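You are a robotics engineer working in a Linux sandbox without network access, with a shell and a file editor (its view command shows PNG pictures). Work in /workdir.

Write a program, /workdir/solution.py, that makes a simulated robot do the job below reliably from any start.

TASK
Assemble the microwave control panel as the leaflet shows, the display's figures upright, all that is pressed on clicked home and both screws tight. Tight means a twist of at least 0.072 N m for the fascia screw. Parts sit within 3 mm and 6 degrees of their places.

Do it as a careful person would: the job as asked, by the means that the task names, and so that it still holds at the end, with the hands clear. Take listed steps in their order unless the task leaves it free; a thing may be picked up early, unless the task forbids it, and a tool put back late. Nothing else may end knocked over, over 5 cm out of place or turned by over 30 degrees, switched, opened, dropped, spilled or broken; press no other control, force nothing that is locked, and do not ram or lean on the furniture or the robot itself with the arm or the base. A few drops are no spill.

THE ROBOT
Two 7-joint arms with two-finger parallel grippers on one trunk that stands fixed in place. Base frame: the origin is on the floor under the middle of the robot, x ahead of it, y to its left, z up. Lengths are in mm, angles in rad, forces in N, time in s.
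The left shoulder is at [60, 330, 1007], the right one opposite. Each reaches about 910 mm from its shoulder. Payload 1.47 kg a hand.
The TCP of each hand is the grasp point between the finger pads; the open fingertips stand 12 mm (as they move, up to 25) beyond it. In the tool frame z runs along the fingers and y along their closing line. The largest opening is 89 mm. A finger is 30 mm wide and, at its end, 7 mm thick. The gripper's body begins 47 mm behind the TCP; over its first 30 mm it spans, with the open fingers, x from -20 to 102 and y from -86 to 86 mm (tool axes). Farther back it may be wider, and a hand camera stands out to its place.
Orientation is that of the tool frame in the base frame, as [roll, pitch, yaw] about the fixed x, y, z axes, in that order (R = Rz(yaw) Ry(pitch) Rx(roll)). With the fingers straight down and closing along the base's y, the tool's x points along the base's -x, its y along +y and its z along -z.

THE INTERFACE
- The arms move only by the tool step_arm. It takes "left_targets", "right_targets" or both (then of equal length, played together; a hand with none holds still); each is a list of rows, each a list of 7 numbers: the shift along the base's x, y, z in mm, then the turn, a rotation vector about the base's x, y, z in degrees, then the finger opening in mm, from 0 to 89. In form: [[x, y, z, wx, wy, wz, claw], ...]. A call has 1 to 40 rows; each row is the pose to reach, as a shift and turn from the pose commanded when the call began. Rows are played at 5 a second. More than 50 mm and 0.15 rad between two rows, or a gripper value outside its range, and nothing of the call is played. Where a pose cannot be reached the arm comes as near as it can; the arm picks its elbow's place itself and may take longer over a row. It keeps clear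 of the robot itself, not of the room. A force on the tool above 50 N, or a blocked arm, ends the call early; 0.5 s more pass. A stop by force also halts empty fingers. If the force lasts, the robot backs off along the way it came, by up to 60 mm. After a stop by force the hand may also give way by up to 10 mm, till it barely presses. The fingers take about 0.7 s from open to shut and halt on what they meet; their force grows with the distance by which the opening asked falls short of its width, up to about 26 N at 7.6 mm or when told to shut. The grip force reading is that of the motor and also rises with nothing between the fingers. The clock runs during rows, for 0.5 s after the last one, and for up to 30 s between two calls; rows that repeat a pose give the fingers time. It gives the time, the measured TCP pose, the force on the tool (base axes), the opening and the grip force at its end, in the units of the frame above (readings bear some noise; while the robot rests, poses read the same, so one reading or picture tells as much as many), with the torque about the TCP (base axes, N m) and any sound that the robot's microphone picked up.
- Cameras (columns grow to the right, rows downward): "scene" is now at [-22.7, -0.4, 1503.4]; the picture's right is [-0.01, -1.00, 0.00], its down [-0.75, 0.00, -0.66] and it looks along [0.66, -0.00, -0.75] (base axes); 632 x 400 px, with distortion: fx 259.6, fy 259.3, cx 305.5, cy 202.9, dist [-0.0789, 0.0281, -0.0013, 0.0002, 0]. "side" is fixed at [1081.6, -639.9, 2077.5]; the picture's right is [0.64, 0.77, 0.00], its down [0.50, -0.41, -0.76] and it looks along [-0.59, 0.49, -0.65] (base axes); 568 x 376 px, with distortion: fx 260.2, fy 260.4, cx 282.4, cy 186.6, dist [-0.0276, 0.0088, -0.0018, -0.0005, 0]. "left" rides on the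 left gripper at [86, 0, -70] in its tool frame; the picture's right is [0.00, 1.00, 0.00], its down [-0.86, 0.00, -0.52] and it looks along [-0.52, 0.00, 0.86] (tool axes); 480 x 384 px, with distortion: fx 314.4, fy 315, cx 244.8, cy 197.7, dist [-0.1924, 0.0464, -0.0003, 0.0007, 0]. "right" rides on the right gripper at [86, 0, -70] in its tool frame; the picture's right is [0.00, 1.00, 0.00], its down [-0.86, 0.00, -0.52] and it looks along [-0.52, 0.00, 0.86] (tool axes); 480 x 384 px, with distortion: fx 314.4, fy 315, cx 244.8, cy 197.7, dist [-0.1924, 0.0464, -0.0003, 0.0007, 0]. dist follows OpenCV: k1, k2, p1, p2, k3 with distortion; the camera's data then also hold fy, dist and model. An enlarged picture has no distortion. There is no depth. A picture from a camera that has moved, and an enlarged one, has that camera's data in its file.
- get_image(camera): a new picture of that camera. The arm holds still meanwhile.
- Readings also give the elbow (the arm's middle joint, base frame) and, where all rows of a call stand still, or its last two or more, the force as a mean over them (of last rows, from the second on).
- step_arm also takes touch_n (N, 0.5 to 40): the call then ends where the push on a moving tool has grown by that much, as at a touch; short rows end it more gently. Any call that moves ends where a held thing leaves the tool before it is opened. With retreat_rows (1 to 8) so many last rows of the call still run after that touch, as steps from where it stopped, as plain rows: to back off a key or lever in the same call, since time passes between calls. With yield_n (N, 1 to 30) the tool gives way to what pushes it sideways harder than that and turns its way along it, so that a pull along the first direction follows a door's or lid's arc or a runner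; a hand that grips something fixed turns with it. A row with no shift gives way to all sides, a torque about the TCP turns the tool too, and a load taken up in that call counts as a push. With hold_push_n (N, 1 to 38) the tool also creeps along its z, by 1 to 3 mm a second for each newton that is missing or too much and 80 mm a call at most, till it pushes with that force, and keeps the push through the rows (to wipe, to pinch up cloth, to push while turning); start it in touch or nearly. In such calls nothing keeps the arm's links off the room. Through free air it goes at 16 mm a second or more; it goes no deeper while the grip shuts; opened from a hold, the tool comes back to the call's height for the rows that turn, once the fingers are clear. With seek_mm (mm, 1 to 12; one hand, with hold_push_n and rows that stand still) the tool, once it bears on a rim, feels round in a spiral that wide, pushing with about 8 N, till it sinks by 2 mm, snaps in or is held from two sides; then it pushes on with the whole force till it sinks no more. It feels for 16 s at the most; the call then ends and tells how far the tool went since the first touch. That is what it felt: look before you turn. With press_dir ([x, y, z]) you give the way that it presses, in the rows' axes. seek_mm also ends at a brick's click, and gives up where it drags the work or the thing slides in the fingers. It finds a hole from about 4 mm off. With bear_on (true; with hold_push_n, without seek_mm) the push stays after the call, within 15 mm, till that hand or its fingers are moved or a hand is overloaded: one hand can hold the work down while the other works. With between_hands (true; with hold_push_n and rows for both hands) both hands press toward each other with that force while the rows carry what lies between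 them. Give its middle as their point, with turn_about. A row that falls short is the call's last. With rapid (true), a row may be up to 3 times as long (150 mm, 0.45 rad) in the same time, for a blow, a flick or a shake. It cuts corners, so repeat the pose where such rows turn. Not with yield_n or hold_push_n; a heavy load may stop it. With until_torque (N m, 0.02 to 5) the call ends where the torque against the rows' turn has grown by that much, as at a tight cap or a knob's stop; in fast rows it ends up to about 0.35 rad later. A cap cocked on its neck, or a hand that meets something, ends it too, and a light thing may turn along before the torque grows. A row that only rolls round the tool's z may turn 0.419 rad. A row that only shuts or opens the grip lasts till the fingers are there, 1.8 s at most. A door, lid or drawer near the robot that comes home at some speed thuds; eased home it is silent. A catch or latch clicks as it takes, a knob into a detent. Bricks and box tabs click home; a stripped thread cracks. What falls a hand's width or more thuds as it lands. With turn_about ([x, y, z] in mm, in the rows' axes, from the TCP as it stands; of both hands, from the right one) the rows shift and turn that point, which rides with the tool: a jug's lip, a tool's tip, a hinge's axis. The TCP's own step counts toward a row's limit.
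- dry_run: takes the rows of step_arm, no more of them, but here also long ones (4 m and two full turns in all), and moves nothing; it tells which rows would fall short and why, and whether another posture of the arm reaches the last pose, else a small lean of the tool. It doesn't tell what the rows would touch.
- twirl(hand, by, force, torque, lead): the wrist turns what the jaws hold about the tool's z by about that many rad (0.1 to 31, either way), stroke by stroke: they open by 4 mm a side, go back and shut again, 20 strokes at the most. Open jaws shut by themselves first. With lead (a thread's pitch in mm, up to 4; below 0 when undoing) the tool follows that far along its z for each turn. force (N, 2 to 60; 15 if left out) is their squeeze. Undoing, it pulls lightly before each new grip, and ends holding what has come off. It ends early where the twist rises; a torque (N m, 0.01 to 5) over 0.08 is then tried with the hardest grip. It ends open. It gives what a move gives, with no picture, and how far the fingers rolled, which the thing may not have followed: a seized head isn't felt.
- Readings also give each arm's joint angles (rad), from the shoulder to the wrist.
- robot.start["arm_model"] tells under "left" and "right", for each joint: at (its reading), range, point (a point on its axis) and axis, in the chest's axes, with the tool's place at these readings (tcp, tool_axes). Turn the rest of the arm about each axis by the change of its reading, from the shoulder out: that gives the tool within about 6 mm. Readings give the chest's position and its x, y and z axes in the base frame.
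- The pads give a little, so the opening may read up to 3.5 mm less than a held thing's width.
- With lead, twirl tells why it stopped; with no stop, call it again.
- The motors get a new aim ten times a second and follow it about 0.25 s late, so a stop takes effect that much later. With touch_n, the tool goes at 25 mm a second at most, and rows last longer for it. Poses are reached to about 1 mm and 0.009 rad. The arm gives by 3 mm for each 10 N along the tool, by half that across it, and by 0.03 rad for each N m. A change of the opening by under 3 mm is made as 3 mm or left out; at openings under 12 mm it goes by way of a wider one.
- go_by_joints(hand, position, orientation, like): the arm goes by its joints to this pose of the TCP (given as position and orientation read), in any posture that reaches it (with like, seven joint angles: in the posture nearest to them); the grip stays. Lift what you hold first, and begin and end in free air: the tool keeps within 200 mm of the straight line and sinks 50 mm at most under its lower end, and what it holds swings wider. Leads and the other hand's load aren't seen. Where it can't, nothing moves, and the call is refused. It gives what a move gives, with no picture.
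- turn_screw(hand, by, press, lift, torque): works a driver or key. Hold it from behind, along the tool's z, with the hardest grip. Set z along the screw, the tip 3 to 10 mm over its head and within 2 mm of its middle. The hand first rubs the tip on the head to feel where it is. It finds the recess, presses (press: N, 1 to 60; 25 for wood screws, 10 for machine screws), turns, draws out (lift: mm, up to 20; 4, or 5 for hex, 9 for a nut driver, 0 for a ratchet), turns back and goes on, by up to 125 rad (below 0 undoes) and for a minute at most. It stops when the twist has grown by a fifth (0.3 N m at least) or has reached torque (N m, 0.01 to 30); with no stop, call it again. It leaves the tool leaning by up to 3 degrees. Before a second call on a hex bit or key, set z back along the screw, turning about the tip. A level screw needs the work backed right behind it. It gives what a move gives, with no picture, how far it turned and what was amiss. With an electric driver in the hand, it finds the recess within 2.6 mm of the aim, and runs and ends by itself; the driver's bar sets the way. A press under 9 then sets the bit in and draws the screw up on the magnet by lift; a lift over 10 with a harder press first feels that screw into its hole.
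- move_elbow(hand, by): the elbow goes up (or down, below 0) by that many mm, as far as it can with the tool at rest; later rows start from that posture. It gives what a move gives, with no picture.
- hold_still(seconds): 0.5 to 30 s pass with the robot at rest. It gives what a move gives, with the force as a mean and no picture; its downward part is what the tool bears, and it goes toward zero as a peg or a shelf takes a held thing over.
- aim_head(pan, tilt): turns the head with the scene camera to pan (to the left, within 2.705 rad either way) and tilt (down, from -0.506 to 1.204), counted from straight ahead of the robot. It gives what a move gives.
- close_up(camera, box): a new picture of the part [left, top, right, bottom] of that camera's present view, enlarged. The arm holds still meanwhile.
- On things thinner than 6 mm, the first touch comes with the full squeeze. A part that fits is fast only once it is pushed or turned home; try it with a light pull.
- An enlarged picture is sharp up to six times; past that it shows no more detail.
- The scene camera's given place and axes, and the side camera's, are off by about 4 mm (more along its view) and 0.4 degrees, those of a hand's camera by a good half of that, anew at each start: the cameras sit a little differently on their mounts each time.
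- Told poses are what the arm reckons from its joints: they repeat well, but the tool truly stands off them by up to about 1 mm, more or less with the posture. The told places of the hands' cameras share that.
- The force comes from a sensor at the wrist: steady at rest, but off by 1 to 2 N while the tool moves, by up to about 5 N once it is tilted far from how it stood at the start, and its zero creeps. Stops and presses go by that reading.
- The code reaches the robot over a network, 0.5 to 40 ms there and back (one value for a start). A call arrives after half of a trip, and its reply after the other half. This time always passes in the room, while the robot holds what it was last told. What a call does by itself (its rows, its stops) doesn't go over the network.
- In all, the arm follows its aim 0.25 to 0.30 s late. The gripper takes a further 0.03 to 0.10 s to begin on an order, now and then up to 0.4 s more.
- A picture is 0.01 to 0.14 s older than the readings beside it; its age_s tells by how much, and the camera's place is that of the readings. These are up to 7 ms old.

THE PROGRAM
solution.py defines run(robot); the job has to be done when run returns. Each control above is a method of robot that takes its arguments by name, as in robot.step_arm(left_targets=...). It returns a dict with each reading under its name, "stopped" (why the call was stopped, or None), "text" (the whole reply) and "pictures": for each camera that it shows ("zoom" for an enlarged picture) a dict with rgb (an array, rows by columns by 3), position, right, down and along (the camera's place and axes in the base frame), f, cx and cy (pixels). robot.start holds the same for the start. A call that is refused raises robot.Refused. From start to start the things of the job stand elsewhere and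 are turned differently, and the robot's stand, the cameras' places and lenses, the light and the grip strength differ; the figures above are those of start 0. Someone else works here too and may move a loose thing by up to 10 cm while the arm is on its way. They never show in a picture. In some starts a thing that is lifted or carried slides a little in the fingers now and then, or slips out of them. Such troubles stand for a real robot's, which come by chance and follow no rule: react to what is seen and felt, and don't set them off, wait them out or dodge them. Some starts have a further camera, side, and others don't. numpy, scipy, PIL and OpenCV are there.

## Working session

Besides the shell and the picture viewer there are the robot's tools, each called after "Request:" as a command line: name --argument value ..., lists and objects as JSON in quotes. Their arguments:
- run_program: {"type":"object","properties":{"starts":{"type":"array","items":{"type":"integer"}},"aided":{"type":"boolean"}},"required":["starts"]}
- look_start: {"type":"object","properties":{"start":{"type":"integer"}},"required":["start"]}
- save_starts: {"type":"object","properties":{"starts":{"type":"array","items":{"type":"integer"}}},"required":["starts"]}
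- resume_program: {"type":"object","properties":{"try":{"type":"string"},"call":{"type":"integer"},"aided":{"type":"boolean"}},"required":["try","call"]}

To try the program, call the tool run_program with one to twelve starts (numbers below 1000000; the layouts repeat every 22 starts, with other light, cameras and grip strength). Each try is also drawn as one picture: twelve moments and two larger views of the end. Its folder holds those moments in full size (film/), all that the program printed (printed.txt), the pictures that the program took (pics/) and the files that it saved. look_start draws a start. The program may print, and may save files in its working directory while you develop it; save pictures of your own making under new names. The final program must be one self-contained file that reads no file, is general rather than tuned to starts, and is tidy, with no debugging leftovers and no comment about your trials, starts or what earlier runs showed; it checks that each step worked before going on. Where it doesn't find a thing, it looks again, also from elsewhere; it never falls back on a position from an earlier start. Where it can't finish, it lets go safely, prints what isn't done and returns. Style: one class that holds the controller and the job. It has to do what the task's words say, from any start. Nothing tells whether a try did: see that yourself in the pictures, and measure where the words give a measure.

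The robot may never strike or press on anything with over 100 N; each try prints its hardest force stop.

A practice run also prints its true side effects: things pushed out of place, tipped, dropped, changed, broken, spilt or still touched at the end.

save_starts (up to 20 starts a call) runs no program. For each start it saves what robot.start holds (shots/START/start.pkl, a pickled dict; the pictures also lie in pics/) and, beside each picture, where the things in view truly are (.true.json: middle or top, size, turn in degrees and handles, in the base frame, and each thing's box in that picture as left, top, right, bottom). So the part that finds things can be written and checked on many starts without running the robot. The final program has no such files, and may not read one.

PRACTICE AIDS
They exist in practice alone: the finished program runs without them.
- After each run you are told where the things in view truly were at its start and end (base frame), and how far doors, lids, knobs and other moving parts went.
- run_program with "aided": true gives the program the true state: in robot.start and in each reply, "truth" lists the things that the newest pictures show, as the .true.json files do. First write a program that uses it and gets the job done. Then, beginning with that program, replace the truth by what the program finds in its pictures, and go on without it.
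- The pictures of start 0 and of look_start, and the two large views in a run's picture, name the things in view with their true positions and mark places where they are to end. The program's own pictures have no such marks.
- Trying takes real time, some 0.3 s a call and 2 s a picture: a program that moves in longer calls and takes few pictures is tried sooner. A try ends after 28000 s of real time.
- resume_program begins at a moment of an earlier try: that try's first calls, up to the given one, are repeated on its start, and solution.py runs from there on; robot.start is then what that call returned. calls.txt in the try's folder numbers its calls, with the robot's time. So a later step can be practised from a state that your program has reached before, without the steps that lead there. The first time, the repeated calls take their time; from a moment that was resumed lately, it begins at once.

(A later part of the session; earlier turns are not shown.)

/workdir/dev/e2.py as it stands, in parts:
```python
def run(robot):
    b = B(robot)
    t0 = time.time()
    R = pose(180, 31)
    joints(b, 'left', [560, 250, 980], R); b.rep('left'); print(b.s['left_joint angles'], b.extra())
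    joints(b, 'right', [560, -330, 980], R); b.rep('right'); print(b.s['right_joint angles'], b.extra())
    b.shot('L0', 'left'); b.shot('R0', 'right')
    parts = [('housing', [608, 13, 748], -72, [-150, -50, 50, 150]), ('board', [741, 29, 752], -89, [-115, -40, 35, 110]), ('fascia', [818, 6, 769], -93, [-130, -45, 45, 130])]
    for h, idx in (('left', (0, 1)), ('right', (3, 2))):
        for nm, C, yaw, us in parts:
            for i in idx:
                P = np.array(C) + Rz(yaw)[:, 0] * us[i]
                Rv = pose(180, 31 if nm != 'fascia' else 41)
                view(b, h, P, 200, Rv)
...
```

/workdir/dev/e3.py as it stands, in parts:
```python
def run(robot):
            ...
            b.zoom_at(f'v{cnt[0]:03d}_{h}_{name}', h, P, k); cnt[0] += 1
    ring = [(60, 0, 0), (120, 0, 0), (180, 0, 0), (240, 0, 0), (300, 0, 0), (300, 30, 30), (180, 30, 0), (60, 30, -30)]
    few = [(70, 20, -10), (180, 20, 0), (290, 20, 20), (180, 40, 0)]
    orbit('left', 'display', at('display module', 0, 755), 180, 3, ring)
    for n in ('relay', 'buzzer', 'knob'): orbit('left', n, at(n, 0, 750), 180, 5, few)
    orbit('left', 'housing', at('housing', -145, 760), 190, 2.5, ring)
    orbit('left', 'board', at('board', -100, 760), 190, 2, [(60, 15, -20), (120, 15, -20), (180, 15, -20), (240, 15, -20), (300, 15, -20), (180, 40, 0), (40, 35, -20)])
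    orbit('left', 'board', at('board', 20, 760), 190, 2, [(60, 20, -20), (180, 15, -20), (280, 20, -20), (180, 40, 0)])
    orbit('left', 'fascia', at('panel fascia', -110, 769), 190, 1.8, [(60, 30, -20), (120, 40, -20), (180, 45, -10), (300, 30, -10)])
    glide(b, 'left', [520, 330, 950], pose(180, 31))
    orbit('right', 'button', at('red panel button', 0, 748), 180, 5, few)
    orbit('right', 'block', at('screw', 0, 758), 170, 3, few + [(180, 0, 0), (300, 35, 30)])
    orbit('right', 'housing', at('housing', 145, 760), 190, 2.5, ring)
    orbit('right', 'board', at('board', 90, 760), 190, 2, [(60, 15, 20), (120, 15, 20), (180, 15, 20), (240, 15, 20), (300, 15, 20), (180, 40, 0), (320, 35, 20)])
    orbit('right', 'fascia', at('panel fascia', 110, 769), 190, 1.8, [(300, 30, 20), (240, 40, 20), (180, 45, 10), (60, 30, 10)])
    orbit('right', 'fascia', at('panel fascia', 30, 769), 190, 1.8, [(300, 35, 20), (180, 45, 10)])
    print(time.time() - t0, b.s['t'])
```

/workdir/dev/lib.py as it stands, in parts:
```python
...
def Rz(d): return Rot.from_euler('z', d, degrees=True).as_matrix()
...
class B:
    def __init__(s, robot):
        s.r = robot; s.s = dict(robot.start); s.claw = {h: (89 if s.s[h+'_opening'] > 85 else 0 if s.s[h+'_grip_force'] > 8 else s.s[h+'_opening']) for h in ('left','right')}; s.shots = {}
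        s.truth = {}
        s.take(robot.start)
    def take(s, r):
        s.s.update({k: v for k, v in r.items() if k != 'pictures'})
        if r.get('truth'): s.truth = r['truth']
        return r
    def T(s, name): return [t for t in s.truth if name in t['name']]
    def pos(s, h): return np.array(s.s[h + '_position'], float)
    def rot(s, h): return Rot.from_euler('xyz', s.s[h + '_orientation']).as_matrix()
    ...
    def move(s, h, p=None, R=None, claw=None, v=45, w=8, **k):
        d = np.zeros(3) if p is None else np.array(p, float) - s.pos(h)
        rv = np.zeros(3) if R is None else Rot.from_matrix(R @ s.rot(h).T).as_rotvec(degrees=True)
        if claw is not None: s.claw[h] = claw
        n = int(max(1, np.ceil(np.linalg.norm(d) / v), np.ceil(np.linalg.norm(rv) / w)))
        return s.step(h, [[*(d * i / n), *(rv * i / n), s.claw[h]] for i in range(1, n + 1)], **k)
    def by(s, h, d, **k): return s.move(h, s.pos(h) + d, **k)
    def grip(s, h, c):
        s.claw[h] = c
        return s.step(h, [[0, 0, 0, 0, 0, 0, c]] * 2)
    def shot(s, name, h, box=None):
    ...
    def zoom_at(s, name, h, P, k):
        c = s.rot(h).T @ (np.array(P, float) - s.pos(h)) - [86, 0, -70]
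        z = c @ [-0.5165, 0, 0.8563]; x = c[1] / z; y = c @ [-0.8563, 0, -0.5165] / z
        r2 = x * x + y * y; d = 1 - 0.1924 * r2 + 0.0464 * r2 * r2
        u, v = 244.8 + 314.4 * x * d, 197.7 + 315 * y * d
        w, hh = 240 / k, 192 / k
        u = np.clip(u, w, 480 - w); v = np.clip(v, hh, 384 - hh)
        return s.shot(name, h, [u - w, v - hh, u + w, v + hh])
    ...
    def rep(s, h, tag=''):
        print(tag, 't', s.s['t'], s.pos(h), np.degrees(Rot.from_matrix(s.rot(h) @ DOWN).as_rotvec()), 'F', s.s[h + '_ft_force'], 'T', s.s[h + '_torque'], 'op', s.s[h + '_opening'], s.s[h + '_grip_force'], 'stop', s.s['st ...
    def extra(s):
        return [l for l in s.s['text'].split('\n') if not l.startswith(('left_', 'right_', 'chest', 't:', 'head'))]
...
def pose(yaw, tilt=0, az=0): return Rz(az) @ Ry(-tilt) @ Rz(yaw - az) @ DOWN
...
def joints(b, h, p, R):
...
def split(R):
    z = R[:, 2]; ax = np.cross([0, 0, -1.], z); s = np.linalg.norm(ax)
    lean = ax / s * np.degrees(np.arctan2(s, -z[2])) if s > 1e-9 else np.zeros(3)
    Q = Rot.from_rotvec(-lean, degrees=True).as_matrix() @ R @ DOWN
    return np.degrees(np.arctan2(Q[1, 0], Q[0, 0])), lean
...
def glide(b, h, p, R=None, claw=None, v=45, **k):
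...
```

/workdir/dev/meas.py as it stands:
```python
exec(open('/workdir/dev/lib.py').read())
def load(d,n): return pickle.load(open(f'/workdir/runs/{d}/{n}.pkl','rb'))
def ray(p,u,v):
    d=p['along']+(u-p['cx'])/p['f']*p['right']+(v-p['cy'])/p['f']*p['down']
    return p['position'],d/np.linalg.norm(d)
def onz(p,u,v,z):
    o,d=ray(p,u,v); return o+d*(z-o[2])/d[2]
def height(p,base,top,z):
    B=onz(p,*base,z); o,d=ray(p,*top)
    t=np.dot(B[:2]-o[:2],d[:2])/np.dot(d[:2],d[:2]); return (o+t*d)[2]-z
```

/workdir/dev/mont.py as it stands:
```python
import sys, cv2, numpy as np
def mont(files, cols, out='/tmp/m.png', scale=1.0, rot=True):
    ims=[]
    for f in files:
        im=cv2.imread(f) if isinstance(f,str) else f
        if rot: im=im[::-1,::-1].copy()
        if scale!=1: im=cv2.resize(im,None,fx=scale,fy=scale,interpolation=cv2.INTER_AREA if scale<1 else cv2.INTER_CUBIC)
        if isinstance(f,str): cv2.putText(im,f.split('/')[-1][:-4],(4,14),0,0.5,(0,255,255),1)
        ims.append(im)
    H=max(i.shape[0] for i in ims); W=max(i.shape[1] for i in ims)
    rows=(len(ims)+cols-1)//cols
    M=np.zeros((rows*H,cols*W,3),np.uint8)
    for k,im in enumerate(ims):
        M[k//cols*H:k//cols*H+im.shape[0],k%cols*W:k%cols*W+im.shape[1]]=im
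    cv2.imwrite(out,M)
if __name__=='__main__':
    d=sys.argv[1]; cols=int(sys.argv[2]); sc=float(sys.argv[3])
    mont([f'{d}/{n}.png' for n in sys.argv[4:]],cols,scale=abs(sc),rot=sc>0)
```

```bash
cd /workdir; cat > dev/vis.py <<'EOF'
import numpy as np, cv2
from scipy.spatial.transform import Rotation as Rot
def line(a, b, n):
    a, b = np.array(a, float), np.array(b, float)
    t = (np.arange(n)[:, None] + 1.0) / (n + 1)
    return np.hstack([a + (b - a) * t, np.tile((b - a) / np.linalg.norm(b - a), (n, 1))])
def rect(u, v, a, b, z, na, nb):
    c = [(u - a, v - b, z), (u + a, v - b, z), (u + a, v + b, z), (u - a, v + b, z)]
    return np.vstack([line(c[i], c[(i + 1) % 4], (na, nb)[i % 2]) for i in range(4)])
def uprights(u, v, a, b, z0, z1, n):
    return np.vstack([line((u + i * a, v + j * b, z0), (u + i * a, v + j * b, z1), n) for i in (-1, 1) for j in (-1, 1)])
def ring(u, v, r, z, n=16):
    t = np.arange(n) * 2 * np.pi / n; c, s = np.cos(t), np.sin(t)
    return np.stack([u + r * c, v + r * s, z + 0 * t, -s, c, 0 * t], 1)
def flanks(u, v, r, z0, z1, eye, n=6):
    d = np.array([eye[0] - u, eye[1] - v]); L = max(np.linalg.norm(d), r * 1.01)
    a, b = np.arctan2(d[1], d[0]), np.arccos(r / L)
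    return np.vstack([line((u + r * np.cos(t), v + r * np.sin(t), z0), (u + r * np.cos(t), v + r * np.sin(t), z1), n) for t in (a - b, a + b)])
def hidden(P, eye, solids, give=0.12):
    out = np.zeros(len(P), bool); D = eye - P; D[np.abs(D) < 1e-9] = 1e-9
    for u, v, a, b, z0, z1 in solids:
        lo, hi = np.array([u - a, v - (b or a), z0]) + give, np.array([u + a, v + (b or a), z1]) - give
        t0, t1 = (lo - P) / D, (hi - P) / D
        near, far = np.minimum(t0, t1).max(1), np.maximum(t0, t1).min(1)
        if not b:
            q = P[:, :2] - (u, v); A = (D[:, :2] ** 2).sum(1); Bq = (q * D[:, :2]).sum(1)
            disc = Bq * Bq - A * ((q * q).sum(1) - (a - give) ** 2); root = np.sqrt(np.maximum(disc, 0))
            near, far = np.maximum(near, (-Bq - root) / A), np.minimum(far, (-Bq + root) / A)
        out |= (far > np.maximum(near, 0)) & (near < 1)
    return out
def project(cam, P):
    c = (P - cam['C']) @ cam['A'].T
    return c[:, :2] / c[:, 2:] * cam['f'] + (cam['cx'], cam['cy'])
def probe(img, uv, nrm, w, blur):
    step = max(0.5, w / 12); k = int(np.ceil(w / step)) + 2; s = np.arange(-k, k + 1) * step
    tan = nrm[:, ::-1] * (1, -1); prof = 0
    for o in (-2, 0, 2):
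        g = ((uv + o * tan)[:, None] + s[:, None] * nrm[:, None]).astype(np.float32)
        prof = prof + cv2.remap(img, g[..., 0], g[..., 1], cv2.INTER_LINEAR, borderMode=cv2.BORDER_REPLICATE) / 3
    g = np.linalg.norm(prof[:, 2:] - prof[:, :-2], axis=2) / (2 * step); s = s[1:-1]
    peak = (g[:, 1:-1] >= g[:, :-2]) & (g[:, 1:-1] > g[:, 2:])
    i = np.argmax(g[:, 1:-1] * peak * np.exp(-0.7 * (s[1:-1] / w) ** 2), 1) + 1; r = np.arange(len(i))
    a, b, c = g[r, i - 1], g[r, i], g[r, i + 1]
    return s[i] + step * 0.5 * (a - c) / np.minimum(a - 2 * b + c, -1e-9), b * peak[r, i - 1]
EOF
cat > dev/bundle.py <<'EOF'
exec(open('/workdir/dev/meas.py').read()); exec(open('/workdir/dev/vis.py').read())
import glob, sys
from scipy.optimize import least_squares
DIM=dict(hb=9,hp=36.,hhole=2.3,hpu=158,pinu=138,pinv=14,pinr=2,pint=22,pintr=1.1,posta=7,postb=23,
 bt=1.6,bhr=2.5,shr=3,sht=35.6,shtr=2.2,str=2.6,stt=33.6,sttr=1.7,sv=-12,dha=15.2,dhb=1.7,dht=7.6,rha=5.2,rhb=1.7,rht=6.6,r1=30,r2=68,rv=11,du=-70,dv=0,bzu=103,bzv=12,bzr=2.2,bzt=6.6,tu=-12,tv=9,ta=13,tb=10,tt=19.6,
 ft=29.5,fsr=2.75,fkr=4.2,fbr=3.75,fwa=29,fwb=13,fbv=11,fba=8,fbb=1.6,
 da=28,db=12,dh=23,ra=10,rb=7,rh=17,zr=7,zh=14,zd=1.2,kr=15,kh=17,kc=12,ur=8,uh=12,sr=4.5,sh=26,sb=22.5,ss=2.4,sp=18,ka=34,kb=15,kz=16)
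def shape(n,d,eye):
    g=type('o',(),d)
    if n=='housing':
        S=[(0,0,176,36,0,g.hb)]+[(s*158,0,8.5,24.5,g.hb,g.hp-1.5) for s in(-1,1)]
        E=[rect(0,0,176,36,g.hb,60,20),uprights(0,0,176,36,1,g.hb-1,3)]
        for s in(-1,1): E+=[ring(s*g.hpu,0,g.hhole,g.hp),ring(s*g.pinu,g.pinv,g.pintr,g.pint,10),flanks(s*g.pinu,g.pinv,g.pinr,13,19,eye),rect(s*158,0,g.posta,g.postb,g.hp,4,10)]
    elif n=='board':
        S=[(0,0,146,22,0,g.bt),(g.tu,g.tv,g.ta,g.tb,0,g.tt)]; E=[rect(0,0,146,22,g.bt,60,12),rect(g.tu,g.tv,g.ta,g.tb,g.tt,6,6)]
        for s in(-1,1):
            S+=[(s*126,0,6,6,0,9.6),(s*126,0,g.shr,0,0,g.sht-1.5)]
            E+=[ring(s*138,14,g.bhr,g.bt),ring(s*126,0,g.shtr,g.sht),flanks(s*126,0,g.shr,12,32,eye)]
        for u in(-13,13,39,65,91):
            S+=[(u,g.sv,5,5,0,5.6),(u,g.sv,g.str,0,0,g.stt-1.5)]; E+=[ring(u,g.sv,g.sttr,g.stt,10),flanks(u,g.sv,g.str,9,30,eye)]
        E+=[rect(g.du,g.dv,g.dha,g.dhb,g.dht,10,2),rect(g.r1,g.rv,g.rha,g.rhb,g.rht,5,2),rect(g.r2,g.rv,g.rha,g.rhb,g.rht,5,2),ring(g.bzu,g.bzv,g.bzr,g.bzt,12)]
    elif n=='fascia':
        S=[(0,0,170,28,0,g.ft)]; E=[rect(0,0,170,28,g.ft,60,14),rect(-70,0,g.fwa,g.fwb,g.ft,14,8)]
        for s in(-1,1): E+=[ring(s*158,0,g.fsr,g.ft),ring(s*126,0,g.fkr,g.ft)]
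        for u in(-13,13,39,65,91): E+=[ring(u,-12,g.fbr,g.ft),rect(u,g.fbv,g.fba,g.fbb,g.ft,4,1)]
    elif n in('display','relay'):
        a,b,h=(g.da,g.db,g.dh) if n=='display' else (g.ra,g.rb,g.rh)
        S=[(0,0,a,b,0,h)]; E=[rect(0,0,a,b,h,20,14),rect(0,0,a,b,0,20,14),uprights(0,0,a,b,0,h,10)]
    elif n in('buzzer','knob','button'):
        r,h={'buzzer':(g.zr,g.zh),'knob':(g.kr,g.kh),'button':(g.ur,g.uh)}[n]
        S=[(0,0,r,0,0,h)]; E=[ring(0,0,r,h,40),ring(0,0,r,0,40),flanks(0,0,r,0,h,eye,8)]
        if n=='buzzer': E+=[ring(0,0,g.zd,h)]
        if n=='knob': E+=[ring(0,0,g.kc,h,40)]
    elif n=='block':
        S=[(0,0,g.ka,g.kb,0,g.kz)]; E=[rect(0,0,g.ka,g.kb,g.kz,20,10)]
        for s in(-1,1):
            S+=[(s*g.sp,0,g.sr,0,g.sb,g.sh-1),(s*g.sp,0,g.ss,0,0,g.sb+1)]
            E+=[ring(s*g.sp,0,g.sr,g.sh-1,24),ring(s*g.sp,0,g.sr,g.sb,24),flanks(s*g.sp,0,g.ss,g.kz,g.sb,eye,4)]
    return np.vstack(E),S
def camof(p,m):
    A=np.array([p['right'],p['down'],p['along']]); A=Rot.from_matrix(A).as_matrix()
    return dict(C=p['position']+A.T@m[:3],A=Rot.from_rotvec(m[3:6]/200).as_matrix()@A,f=p['f']*(1+m[6]/200),cx=p['cx'],cy=p['cy'])
def init(D):
    th=pickle.load(open(f'/workdir/runs/{D}/things.pkl','rb')); P={}
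    for n,k,z in[('housing','housing',740),('board','board',750),('fascia','panel fascia',740),('display','module',740),('relay','relay',740),('buzzer','buzzer',740),('knob','knob',740),('button','red panel button',740)]:
        t=sorted([t for t in th if t['name'].endswith(k)],key=lambda t:t['centre'][0])[0]; P[n]=np.array([*t['centre'][:2],z,t['yaw']],float)
    sc=[t for t in th if t['name'].endswith('screw')]
    if len(sc)==2: P['block']=np.array([*np.mean([t['centre'][:2] for t in sc],0),740,sc[0]['yaw']])
    V=[]
    for f in sorted(glob.glob(f'/workdir/runs/{D}/v*.pkl')):
        p=pickle.load(open(f,'rb')); p['n']=f[:-4].split('_')[-1]; p['img']=cv2.GaussianBlur(np.sqrt(p['rgb'].astype(np.float32))*16,(0,0),1.0); p['file']=f
        p['k']=np.zeros(3); V.append(p)
    return P,V
def measure(p,m,pose,d,wmm):
    cam=camof(p,m); cam['C']=cam['C']+p['k']; R=Rz(pose[3]); eye=R.T@(cam['C']-pose[:3])
    E,S=shape(p['n'],d,eye); W=E[:,:3]@R.T+pose[:3]; uv=project(cam,W); t=project(cam,W+0.1*E[:,3:]@R.T)-uv
    L=np.linalg.norm(t,axis=1); nrm=(t/L[:,None])[:,::-1]*(-1,1); sc=cam['f']/np.linalg.norm(eye-E[:,:3],axis=1)
    ok=~hidden(E[:,:3],eye,S)&(uv>6).all(1)&(uv<(474,378)).all(1)&(L>0.02*sc)
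    s,g=probe(p['img'],uv,nrm,wmm*np.median(sc[ok]),1)
    ok&=g>1.0
    p['m']=(ok,(uv+s[:,None]*nrm)[ok],nrm[ok],sc[ok],np.minimum(g[ok]/5,1)); p['eye']=eye; p['uv']=uv
def resid(p,m,pose,d,k):
    cam=camof(p,m); cam['C']=cam['C']+k; ok,q,n,sc,w=p['m']
    E=shape(p['n'],d,p['eye'])[0][ok]
    return ((project(cam,E[:,:3]@Rz(pose[3]).T+pose[:3])-q)*n).sum(1)/sc
def solve(P,V,M,d,free,wmm,sk,sig):
    for p in V: measure(p,M[p['hand']],P[p['n']],d,wmm)
    idx={}; n=0
    def add(k,c):
        nonlocal n; idx[k]=np.arange(n,n+c); n+=c
    for h in M: add(h,7)
    for k in P: add(k,4)
    for k in free: add(k,1)
    for i in range(len(V)): add(i,3)
    for it in range(3):
        H=np.eye(n)*1e-3; G=np.zeros(n)
        for i,p in enumerate(V):
            m,po,k=M[p['hand']],P[p['n']],p['k']; r=resid(p,m,po,d,k); J=[]; I=[]; e=1e-3
            for j in range(7): J.append(resid(p,m+e*np.eye(7)[j],po,d,k)); I.append(idx[p['hand']][j])
            for j in range(4): J.append(resid(p,m,po+e*np.eye(4)[j],d,k)); I.append(idx[p['n']][j])
            for j in range(3): J.append(resid(p,m,po,d,k+e*np.eye(3)[j])); I.append(idx[i][j])
            for q in free:
                if q in USE[p['n']]: J.append(resid(p,m,po,{**d,q:d[q]+e},k)); I.append(idx[q][0])
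            J=(np.array(J)-r).T/e; w=p['m'][4]/(1+(r/sig)**2)**2/0.3**2; I=np.array(I); p['r']=r
            H[np.ix_(I,I)]+=J.T@(J*w[:,None]); G[I]+=J.T@(w*r)
            H[idx[i],idx[i]]+=1/sk**2; G[idx[i]]+=k/sk**2
        for h in M: s=np.array([2,2,2,1,1,1,1.]); H[idx[h],idx[h]]+=1/s**2; G[idx[h]]+=M[h]/s**2
        for k in P: H[idx[k][2],idx[k][2]]+=1/0.3**2; G[idx[k][2]]+=(P[k][2]-(750 if k=='board' else 740))/0.3**2
        for q in free: H[idx[q],idx[q]]+=1/4; G[idx[q]]+=(d[q]-DIM[q])/4
        x=-np.linalg.solve(H,G)
        for h in M: M[h]=M[h]+x[idx[h]]
        for k in P: P[k]=P[k]+x[idx[k]]
        for q in free: d[q]+=x[idx[q][0]]
        for i,p in enumerate(V): p['k']=p['k']+x[idx[i]]
USE={}
for n in 'housing board fascia display relay buzzer knob button block'.split():
    e=np.array([50.,60,200]); E0=shape(n,DIM,e)[0]; USE[n]={q for q in DIM if np.abs(shape(n,{**DIM,q:DIM[q]+.1},e)[0]-E0).max()>1e-6}
def draw(p):
    im=p['rgb'][:,:,::-1].copy(); ok=p['m'][0]
    for q,r in zip(p['uv'][ok],p['r']): cv2.circle(im,tuple((q*16).astype(int)),14,(0,255,0) if abs(r)<0.2 else (0,0,255),-1,cv2.LINE_AA,4)
    return im
if __name__=='__main__':
    D=sys.argv[1]; P,V=init(D); M={h:np.zeros(7) for h in('left','right')}; d=dict(DIM)
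    for w,sig in[(4,2),(3,1.5),(2,1)]: solve(P,V,M,d,[],w,0.1,sig)
    for w,sig in[(2.5,1),(2,.7),(1.5,.5),(1,.4),(.7,.3),(.6,.25)]: solve(P,V,M,d,list(DIM),w,0.3,sig)
    print(M); print(P); print({k:round(float(v),2) for k,v in d.items()})
    print(' '.join(f"{p['n'][:3]}{p['k'].round(1)}{np.median(abs(p['r'])):.2f}" for p in V).replace('  ',' '))
    pickle.dump((P,V,M,d),open(f'/tmp/{D}.pkl','wb'))
EOF
time python3 dev/bundle.py 005_start2
```

```text
{'left': array([ 0.74, -0.1 , -2.13,  0.29, -1.17,  0.22, -0.61]), 'right': array([-0.25,  0.96,  1.54, -0.32, -0.3 , -0.02, -2.05])}
{'housing': array([601.19,  32.41, 740.18, -96.94]), 'board': array([718.67,  21.78, 750.23, -86.54]), 'fascia': array([825.56, -53.44, 740.05, -92.97]), 'display': array([613.42, 342.98, 740.51, -99.71]), 'relay': array([ 568.73,  387.35,  740.35, -123.5 ]), 'buzzer': array([679.21, 402.  , 740.54, -23.01]), 'knob': array([677.31, 344.49, 740.31, -90.17]), 'button': array([ 654.64, -211.09,  740.74,  465.45]), 'block': array([ 709.9 , -210.67,  740.14,  -75.2 ])}
{'hb': 11.52, 'hp': 39.52, 'hhole': 2.03, 'hpu': 158.01, 'pinu': 137.95, 'pinv': 13.94, 'pinr': 2.05, 'pint': 23.86, 'pintr': 2.18, 'posta': 6.44, 'postb': 22.45, 'bt': 3.2, 'bhr': 2.24, 'shr': 2.95, 'sht': 36.89, 'shtr': 1.98, 'str': 2.33, 'stt': 35.2, 'sttr': 2.14, 'sv': -12.05, 'dha': 15.9, 'dhb': 2.04, 'dht': 7.84, 'rha': 5.24, 'rhb': 1.81, 'rht': 8.76, 'r1': 30.75, 'r2': 68.35, 'rv': 10.96, 'du': -69.78, 'dv': -0.32, 'bzu': 103.13, 'bzv': 12.0, 'bzr': 2.21, 'bzt': 8.41, 'tu': -11.2, 'tv': 8.34, 'ta': 12.97, 'tb': 10.38, 'tt': 20.99, 'ft': 31.78, 'fsr': 2.48, 'fkr': 3.82, 'fbr': 3.35, 'fwa': 29.07, 'fwb': 13.08, 'fbv': 11.19, 'fba': 7.87, 'fbb': 1.45, 'da': 28.01, 'db': 11.95, 'dh': 22.72, 'ra': 9.99, 'rb': 6.97, 'rh': 16.49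, 'zr': 6.94, 'zh': 13.66, 'zd': 1.23, 'kr': 14.88, 'kh': 16.85, 'kc': 12.53, 'ur': 7.39, 'uh': 11.49, 'sr': 3.71, 'sh': 27.1, 'sb': 26.08, 'ss': 2.47, 'sp': 18.02, 'ka': 34.8, 'kb': 15.88, 'kz': 17.74}
dis[-0.1 -0.2 -0.2]0.03 dis[-0.1 -0.2 -0.2]0.08 dis[ 0.1 -0.1 -0.2]0.06 dis[ 0.1 0.4 -0.3]0.04 dis[ 0.3 0.5 -0. ]0.05 dis[0.1 0.4 0.4]0.07 dis[-0.5 -0.3 -0.4]0.07 dis[ 0.1 -0.6 0.4]0.10 rel[ 0.3 -0.2 0.1]0.03 rel[ 0.2 -0. -0. ]0.10 rel[-0.2 0.5 -0.3]0.05 rel[-0.2 -0.2 -0.1]0.05 buz[-0.4 -0.4 -0.4]0.06 buz[ 0.1 -0. -0. ]0.06 buz[ 0.2 0.3 -0.1]0.05 buz[ 0.1 0.2 -0. ]0.05 kno[-0.3 -0.1 -0.2]0.14 kno[ 0.2 -0.2 0. ]0.09 kno[ 0.1 0.2 -0.1]0.09 kno[0. 0. 0.]0.08 hou[ 0.2 0.2 -0.1]0.05 hou[-0.2 0.1 -0.1]0.05 hou[-0.  0.2 -0.2]0.06 hou[-0.1 0.3 -0.3]0.06 hou[ 0.1 0.3 -0. ]0.15 hou[-0.  0.6 0.1]0.08 hou[-0.2 0.5 -0.2]0.06 hou[-0.1 0.  0.2]0.06 boa[0.2 0.6 0.3]0.14 boa[-0.3 0.5 0.4]0.07 boa[-0.4 0.6 0.3]0.10 boa[0. 0.4 0.2]0.06 boa[0.4 0.7 0.1]0.14 boa[-0.4 1.  0.2]0.09 boa[0. 0.7 0.4]0.11 boa[0.4 0.3 0.2]0.10 boa[ 0.2 -0.1 0. ]0.07 boa[ 0.8 -0.  0.2]0.11 boa[ 0.3 0.2 -0.2]0.08 fas[0.5 1.2 0.3]0.07 fas[0.1 1.2 0.1]0.08 fas[0.1 1.2 0. ]0.08 fas[1.1 1.2 0.4]0.11 but[-0.3 -0.5 -0.4]0.06 but[ 0.3 0.1 -0.1]0.09 but[-0.1 0.5 -0.2]0.06 but[ 0.1 -0.1 0. ]0.07 blo[ 0.1 -0.1 0.1]0.08 blo[ 0.1 0. -0. ]0.08 blo[-0.1 -0.1 0.2]0.09 blo[-0.1 0.1 -0.2]0.11 blo[ 0.1 0.3 -0. ]0.11 blo[-0.2 -0.2 -0.2]0.05 hou[0.1 1.1 0.2]0.07 hou[ 0.5 -0.7 -0.1]0.09 hou[ 0.4 -0.6 -0.1]0.05 hou[0.4 0.1 0. ]0.05 hou[-0. -0.1 0.3]0.06 hou[-0.6 -0.4 -0.1]0.06 hou[-0.1 -0.5 0.4]0.05 hou[-0.4 -1.2 -0.1]0.07 boa[ 0.2 -0.5 -0.5]0.15 boa[-0.1 -1. -0.1]0.10 boa[-0.2 -0.5 -0.2]0.12 boa[-0.3 -0.6 -0.1]0.11 boa[-0.3 -0.7 -0.6]0.15 boa[-0.3 -0.9 -0.1]0.10 boa[-0.2 -0.9 -0.7]0.13 fas[-0.1 -0.7 -0.2]0.06 fas[-0.2 -0.5 -0.4]0.08 fas[-0.2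 -0.5 -0.5]0.12 fas[ 0. -0.5 -0. ]0.08 fas[-0.6 -1.3 0.1]0.07 fas[-0.6 -1.2 0.2]0.07
real	0m57.273s
user	0m55.660s
sys	0m1.104s
```

```bash
cd /workdir; cat > /tmp/a.py <<'EOF'
__name__='x'
exec(open('dev/bundle.py').read()); import sys; sys.path.insert(0,'dev'); from mont import mont
P,V,M,d=pickle.load(open('/tmp/005_start2.pkl','rb'))
for p in V: measure(p,M[p['hand']],P[p['n']],d,0.6); p['r']=resid(p,M[p['hand']],P[p['n']],d,p['k'])
mont([draw(V[i]) for i in (2,22,26,30,37,41,45,48,52)],3,rot=False)
EOF
python3 /tmp/a.py
```

```text
(no output)
```

View /tmp/m.png

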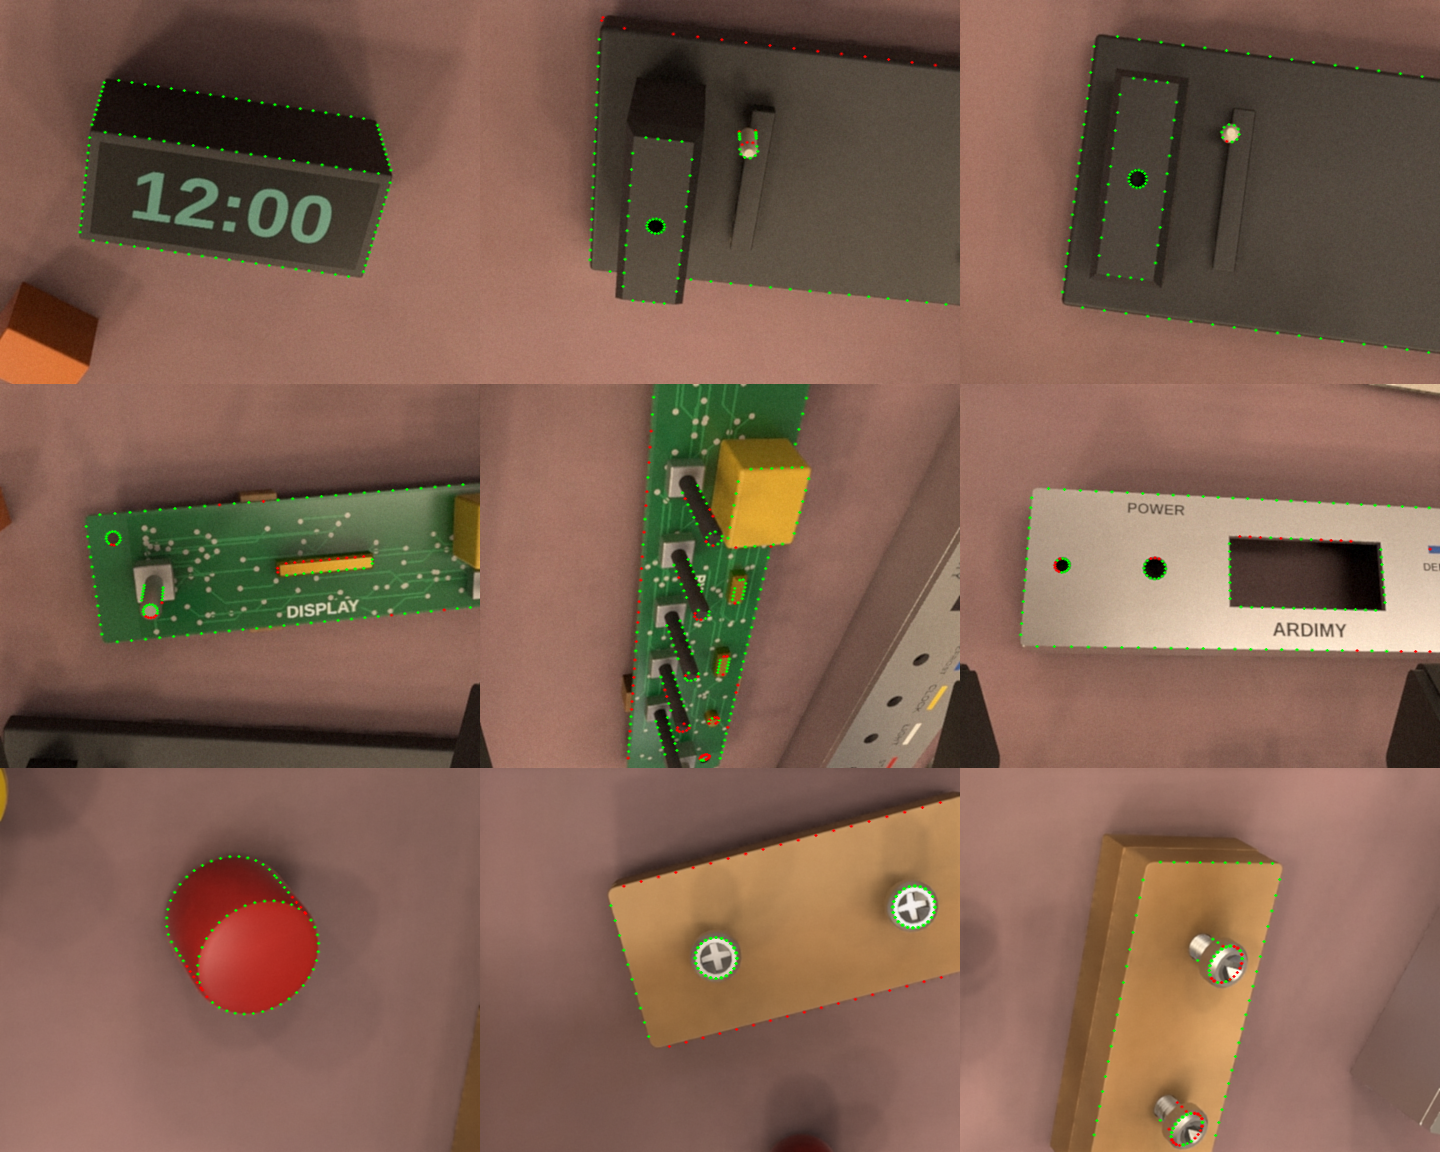

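```bash
cd /workdir; python3 - <<'EOF'
s=open('dev/bundle.py').read()
s=s.replace("cv2.GaussianBlur(np.sqrt(p['rgb'].astype(np.float32))*16,(0,0),1.0)","cv2.GaussianBlur(p['rgb'].astype(np.float32),(0,0),1.0)")
s=s.replace("p['k']=np.zeros(3); V.append(p)\n    return P,V","p['k']=np.zeros(3); p['o']=p['n']+p['hand'][0]; V.append(p)\n    V=[p for p in V if p['n'] in P]\n    return {p['o']:P[p['n']].copy() for p in V},V")
s=s.replace("P[p['n']],d,wmm","P[p['o']],d,wmm").replace("P[p['n']],p['k']","P[p['o']],p['k']").replace("idx[p['n']][j]","idx[p['o']][j]")
s=s.replace("+=1/0.3**2; G[idx[k][2]]+=(P[k][2]-(750 if k=='board' else 740))/0.3**2","+=1; G[idx[k][2]]+=(P[k][2]-(750 if k[:5]=='board' else 740))")
s=s.replace("E=[rect(0,0,176,36,g.hb,60,20),","E=[rect(0,0,176,36,g.hb,60,20),rect(0,0,176,36,0,60,20),")
s=s.replace("hb=9,hp=36.","hb=10,hp=39.").replace("posta=7,postb=23","posta=6.5,postb=22.5").replace("sh=26,sb=22.5","sh=25.5,sb=23").replace("ka=34,kb=15,kz=16","ka=35,kb=16,kz=17")
s=s.replace("list(DIM),w,0.3,sig","[k for k in DIM if k not in('bt','ft')],w,0.3,sig").replace("ok&=g>1.0","ok&=g>0.7")
s=s.replace("""print(' '.join(f"{p['n'][:3]}{p['k'].round(1)}{np.median(abs(p['r'])):.2f}" for p in V).replace('  ',' '))""","print(np.std([p['k'] for p in V],0),np.abs([p['k'] for p in V]).max(0),np.median([np.median(abs(p['r'])) for p in V]))")
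open('dev/bundle.py','w').write(s)
EOF
python3 dev/bundle.py 005_start2 & python3 dev/bundle.py 005_start0 | head -1; wait
```

```text
{'left': array([-0.65, -1.35, -2.03,  0.51, -0.81,  0.26, -0.01]), 'right': array([0., 0., 0., 0., 0., 0., 0.])}
{'left': array([ 1.04, -0.24, -1.81,  0.2 , -0.94, -0.36,  0.08]), 'right': array([-0.21,  1.06,  1.65, -0.59, -0.16, -0.23, -2.19])}
{'displayl': array([613.46, 342.96, 740.46, -99.89]), 'relayl': array([ 568.79,  387.28,  740.38, -123.69]), 'buzzerl': array([679.31, 401.93, 741.13,  -7.86]), 'knobl': array([677.42, 344.4 , 740.59, -85.86]), 'housingl': array([600.83,  32.08, 743.3 , -97.11]), 'boardl': array([718.55,  21.13, 750.96, -86.73]), 'fascial': array([825.14, -54.83, 741.35, -93.21]), 'buttonr': array([ 654.56, -211.07,  741.45,  499.17]), 'blockr': array([ 709.98, -210.74,  740.29,  -75.27]), 'housingr': array([601.28,  33.06, 743.65, -96.96]), 'boardr': array([718.91,  22.69, 752.45, -86.6 ]), 'fasciar': array([826.05, -52.48, 742.35, -93.07])}
{'hb': 7.82, 'hp': 35.87, 'hhole': 2.09, 'hpu': 158.04, 'pinu': 138.01, 'pinv': 13.96, 'pinr': 2.09, 'pint': 20.24, 'pintr': 2.12, 'posta': 6.44, 'postb': 22.43, 'bt': 1.6, 'bhr': 2.26, 'shr': 2.97, 'sht': 35.25, 'shtr': 1.96, 'str': 2.38, 'stt': 33.19, 'sttr': 2.3, 'sv': -12.0, 'dha': 15.83, 'dhb': 1.94, 'dht': 6.08, 'rha': 5.26, 'rhb': 1.79, 'rht': 7.01, 'r1': 30.85, 'r2': 68.58, 'rv': 10.97, 'du': -69.89, 'dv': -0.23, 'bzu': 103.28, 'bzv': 11.99, 'bzr': 2.17, 'bzt': 6.76, 'tu': -11.17, 'tv': 8.35, 'ta': 12.91, 'tb': 10.35, 'tt': 19.24, 'ft': 29.5, 'fsr': 2.56, 'fkr': 3.94, 'fbr': 3.46, 'fwa': 29.11, 'fwb': 13.11, 'fbv': 11.18, 'fba': 7.92, 'fbb': 1.5, 'da': 27.9, 'db': 11.91, 'dh': 22.6, 'ra': 9.91, 'rb': 6.91, 'rh': 16.48, 'zr': 6.9, 'zh': 13.44, 'zd': 1.22, 'kr': 14.82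, 'kh': 16.59, 'kc': 12.44, 'ur': 7.37, 'uh': 11.44, 'sr': 3.77, 'sh': 26.81, 'sb': 22.46, 'ss': 2.55, 'sp': 18.05, 'ka': 34.93, 'kb': 15.87, 'kz': 17.4}
[0.25 0.25 0.18] [0.66 0.56 0.53] 0.06504994146495803
```

```bash
cd /workdir; cat >> dev/lib.py <<'EOF'
def settle(b, h, p, R, n=4, tol=0.15, log=False):
    for i in range(n):
        e = np.array(p) - b.pos(h); a = Rot.from_matrix(R @ b.rot(h).T).as_rotvec(degrees=True)
        if log: print('   settle', e, a)
        if np.abs(e).max() < tol and np.abs(a).max() < 0.1: return
        b.move(h, p, R)
EOF
cat > dev/e4.py <<'EOF'
def run(robot):
    b = B(robot); h = 'left'
    R = pose(180)
    joints(b, h, [540, 200, 850], R); b.rep(h); print(b.s['left_joint angles'])
    settle(b, h, [540, 200, 850], R, 6, 0.05, True)
    for d in ([.3, 0, 0], [.3, 0, 0], [-.3, 0, 0], [0, .3, 0], [0, -.3, 0], [0, 0, .3], [0, 0, -.3], [1, 0, 0], [0, 1, 0], [0, 0, 1], [0, 0, 0]):
        p = b.pos(h); b.by(h, d); print(d, b.pos(h) - p, end=';')
    print()
    for op in (89, 60, 45, 30, 20, 12, 0):
        b.move(h, [540, 200, 775], R, claw=op); b.grip(h, op)
        b.by(h, [0, 0, -30], v=2, touch_n=3); z1 = b.pos(h)[2]; f1 = b.s[h + '_ft_force']; st = b.s['stopped']
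        b.take(robot.hold_still(seconds=1)); print(op, b.s[h + '_opening'], b.s[h + '_grip_force'], z1, f1, b.pos(h)[2], b.s[h + '_ft_force'], st, b.extra())
    for i in range(4):
        b.step(h, [[0, 0, -1, 0, 0, 0, 0]]); b.rep(h)
    b.move(h, [540, 60, 900], R); b.move(h, [520, -40, 900], R)
    joints(b, 'right', [480, -300, 900], pose(90, 80, 90))
    b.rep('right'); print(b.s['right_joint angles'])
    for op, yaw in ((89, 270), (20, 270), (0, 270), (20, 180)):
        glide(b, h, [480, -40, 890], pose(yaw), claw=op); b.grip(h, op)
        b.zoom_at(f'f{op}_{yaw}', 'right', b.pos(h) + [0, 0, 30], 1.6)
        b.shot(f'own{op}_{yaw}', h)
    pickle.dump((b.pos(h), b.rot(h)), open('lp.pkl', 'wb'))
EOF
cat dev/lib.py dev/e4.py > solution.py
```

```text
(no output)
```

Request:
run_program --starts '[2]' --aided true

```text
start 2: the program ran to its end; ended at 79 s after 69 calls; force stops 0; side effects: none; picture: runs/006_start2/film.png
truly, at the start (base frame, mm): panel housing middle [600.0, 32.0, 759.0], turned -97.0 degrees; panel circuit board middle [718.0, 21.0, 768.0], turned -87.0 degrees; panel fascia middle [824.0, -54.0, 755.0], turned -93.0 degrees; display module middle [612.0, 343.0, 751.0], turned -100.0 degrees; plug-in relay middle [732.0, 205.0, 748.0], turned -79.0 degrees; plug-in relay middle [568.0, 387.0, 748.0], turned -124.0 degrees; buzzer middle [678.0, 403.0, 747.0], turned -108.0 degrees; blue panel button middle [549.0, -196.0, 746.0], turned -95.0 degrees; yellow panel button middle [611.0, -200.0, 746.0], turned -116.0 degrees; white panel button middle [664.0, -299.0, 746.0], turned -104.0 degrees; red panel button middle [653.0, -212.0, 746.0], turned -93.0 degrees; green panel button middle [592.0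, -274.0, 746.0], turned -109.0 degrees; panel knob middle [676.0, 345.0, 748.0], turned -118.0 degrees; panel knob middle [744.0, 299.0, 748.0], turned -100.0 degrees; fascia screw middle [704.0, -194.0, 757.0], turned -75.0 degrees; fascia screw middle [713.0, -229.0, 757.0], turned -75.0 degrees
truly, at the end (base frame, mm): panel housing middle [600.0, 32.0, 759.0], turned -97.0 degrees; panel circuit board middle [718.0, 21.0, 768.0], turned -87.0 degrees; panel fascia middle [824.0, -54.0, 755.0], turned -93.0 degrees; display module middle [612.0, 343.0, 751.0], turned -100.0 degrees; plug-in relay middle [732.0, 205.0, 748.0], turned -79.0 degrees; plug-in relay middle [568.0, 387.0, 748.0], turned -124.0 degrees; blue panel button middle [549.0, -196.0, 746.0], turned -95.0 degrees; yellow panel button middle [611.0, -200.0, 746.0], turned -116.0 degrees; red panel button middle [653.0, -212.0, 746.0], turned -93.0 degrees; green panel button middle [592.0, -274.0, 746.0], turned -109.0 degrees; panel knob middle [676.0, 345.0, 748.0], turned -118.0 degrees; panel knob middle [744.0, 299.0, 748.0], turned -100.0 degrees; purple screwdriver middle [626.0, -387.0, 755.0], turned 22.0 degrees; board rest middle [718.0, 21.0, 745.0], turned -87.0 degrees; fascia screw block middle [708.0, -211.0, 748.0], turned -75.0 degrees
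1] [0.32 0.06 0.11]
[0.3, 0, 0] [0.1 0.1 0. ];[0.3, 0, 0] [ 1.   0.1 -0.2];[-0.3, 0, 0] [ 0.  -0.1  0.1];[0, 0.3, 0] [ 0.   0.9 -0.2];[0, -0.3, 0] [ 0.  -1.   0.2];[0, 0, 0.3] [ 0.   0.1 -0.1];[0, 0, -0.3] [0. 0. 0.];[1, 0, 0] [0. 0. 0.];[0, 1, 0] [1.1 1.2 0.1];[0, 0, 1] [-0.2  0.1  1.1];[0, 0, 0] [ 0.   0.  -0.1];
89 88.8 0.1 753.5 [-0.2, -0.1, 0.5] 753.5 [-0.2, 0.1, 0.5] stopped in row 12 (left hand): the force on the tool changed by as much as was asked; the commanded pose now lies on the row's line, as far along as the tool got []
60 60.0 0.9 762.9 [-0.1, 0.0, 0.2] 762.9 [-0.2, 0.2, 0.2] stopped in row 8 (left hand): the force on the tool changed by as much as was asked; the commanded pose now lies on the row's line, as far along as the tool got []
45 44.9 0.0 764.8 [-0.6, 0.2, 0.0] 764.8 [-0.8, 0.1, 0.2] stopped in row 7 (left hand): the force on the tool changed by as much as was asked; the commanded pose now lies on the row's line, as far along as the tool got []
30 29.9 0.5 766.3 [-0.4, -0.4, 0.7] 766.3 [-0.4, -0.4, 0.6] stopped in row 6 (left hand): the force on the tool changed by as much as was asked; the commanded pose now lies on the row's line, as far along as the tool got []
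20 20.0 0.0 766.5 [-0.4, 0.3, 0.5] 766.5 [-0.2, 0.1, 0.2] stopped in row 6 (left hand): the force on the tool changed by as much as was asked; the commanded pose now lies on the row's line, as far along as the tool got []
12 12.0 0.1 766.3 [-0.3, -0.4, 0.4] 766.3 [-0.3, -0.4, 0.4] stopped in row 6 (left hand): the force on the tool changed by as much as was asked; the commanded pose now lies on the row's line, as far along as the tool got []
0 0.0 22.3 765.6 [-0.2, -0.1, 0.6] 765.7 [-0.3, -0.1, 0.4] stopped in row 7 (left hand): the force on the tool changed by as much as was asked; the commanded pose now lies on the row's line, as far along as the tool got []
 t 57.8 [540.1 200.2 765.6] [ -0.45  -0.05 179.77] F [-0.6, 0.1, 2.9] T [0.03, 0.06, 0.01] op 0.0 22.7 stop None
 t 58.5 [540.1 200.2 765.6] [ -0.36  -0.05 179.77] F [-1.7, 0.6, 4.9] T [0.01, 0.09, 0.01] op 0.0 22.1 stop None
 t 59.3 [540.1 200.2 765.6] [ -0.36  -0.05 179.77] F [-2.8, 0.6, 7.2] T [0.06, 0.13, 0.01] op 0.0 21.9 stop None
 t 60.0 [540.1 200.2 765.6] [ -0.36  -0.05 179.77] F [-3.9, 1.1, 9.6] T [0.05, 0.14, -0.01] op 0.0 22.5 stop None
 t 66.9 [ 479.8 -299.8  899.8] [ 61.8  -61.71  74.01] F [0.5, -0.3, 0.4] T [-0.14, 0.02, -0.03] op 88.8 0.0 stop None
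[-0.461, 0.452, -0.026, 2.089, 1.072, 1.693, 0.52]
```

```bash
cd /workdir; head -8 runs/006_start2/printed.txt | cut -c1-200; python3 dev/mont.py runs/006_start2 4 -0.9 f89_270 f20_270 f0_270 f20_180 own89_270 own20_270 own0_270 own20_180
```

```text
 t 3.9 [539.7 200.1 850.1] [   0.18    0.32 -180.  ] F [-0.4, 0.1, 0.0] T [-0.02, -0.07, 0.01] op 88.8 0.2 stop None
[0.314, 0.239, -0.051, 2.1, 0.012, 0.801, 0.257]
   settle [ 0.3 -0.1 -0.1] [-0.21  0.11 -0.  ]
   settle [-0.6 -0.5 -0.1] [0.32 0.11 0.11]
   settle [ 0.4  1.1 -0.1] [-0.09 -0.4   0.11]
   settle [ 0.3 -0.2 -0.2] [-0.09  0.06 -0.4 ]
   settle [ 0.  -0.6  0.1] [-0.21  0.11  0.11]
   settle [0.  0.3 0.1] [0.32 0.06 0.11]
```

View /tmp/m.png

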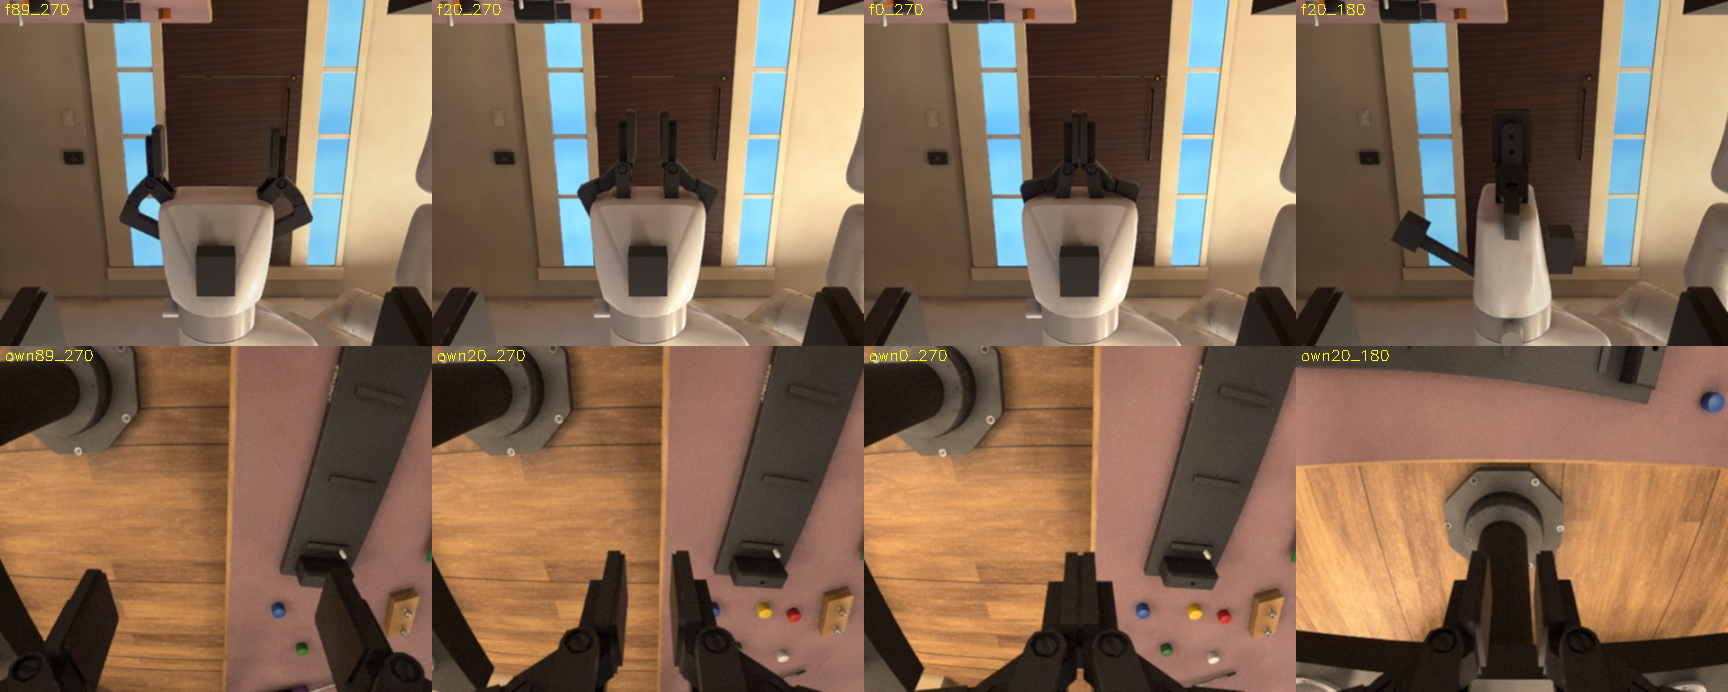

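```bash
cd /workdir; cat > dev/e5.py <<'EOF'
def run(robot):
    b = B(robot); h = 'left'
    R = pose(180); P = np.array([613, 343, 762.])
    joints(b, h, [613, 343, 830], R)
    p = b.zoom_at('z', h, P, 4); box = p['box']
    g = lambda p: cv2.GaussianBlur(cv2.cvtColor(p['rgb'], cv2.COLOR_RGB2GRAY).astype(np.float32), (0, 0), 1.5)
    ref = g(p); W = np.eye(2, 3, dtype=np.float32)
    def uv(p):
        c = P - p['position']; return np.array([c @ p['right'], c @ p['down']]) / (c @ p['along']) * p['f'] + [p['cx'], p['cy']]
    uv0 = uv(p); sc = p['f'] / np.linalg.norm(P - p['position']); p0 = b.pos(h); cmd = np.zeros(3); q0 = np.array(b.s['left_joint angles'])
    seq = [[0, .25, 0]] * 8 + [[0, -.25, 0]] * 8 + [[.25, 0, 0]] * 8 + [[-.25, 0, 0]] * 8 + ['h', 'h']
    for d in seq:
        if d == 'h': b.take(robot.hold_still(seconds=3))
        else: b.step(h, [[*d, 0, 0, 0, 89]]); cmd += d
        p = b.shot('z', h, box)
        _, W = cv2.findTransformECC(ref, g(p), W, cv2.MOTION_EUCLIDEAN)
        seen = (W @ np.r_[uv0, 1] - uv0) / sc
        print(cmd[:2], 'told', b.pos(h) - p0, 'pred', (uv(p) - uv0) / sc, 'seen', seen, ((np.array(b.s['left_joint angles']) - q0) * 1000).round().astype(int))
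EOF
cat dev/lib.py dev/e5.py > solution.py
```

```text
(no output)
```

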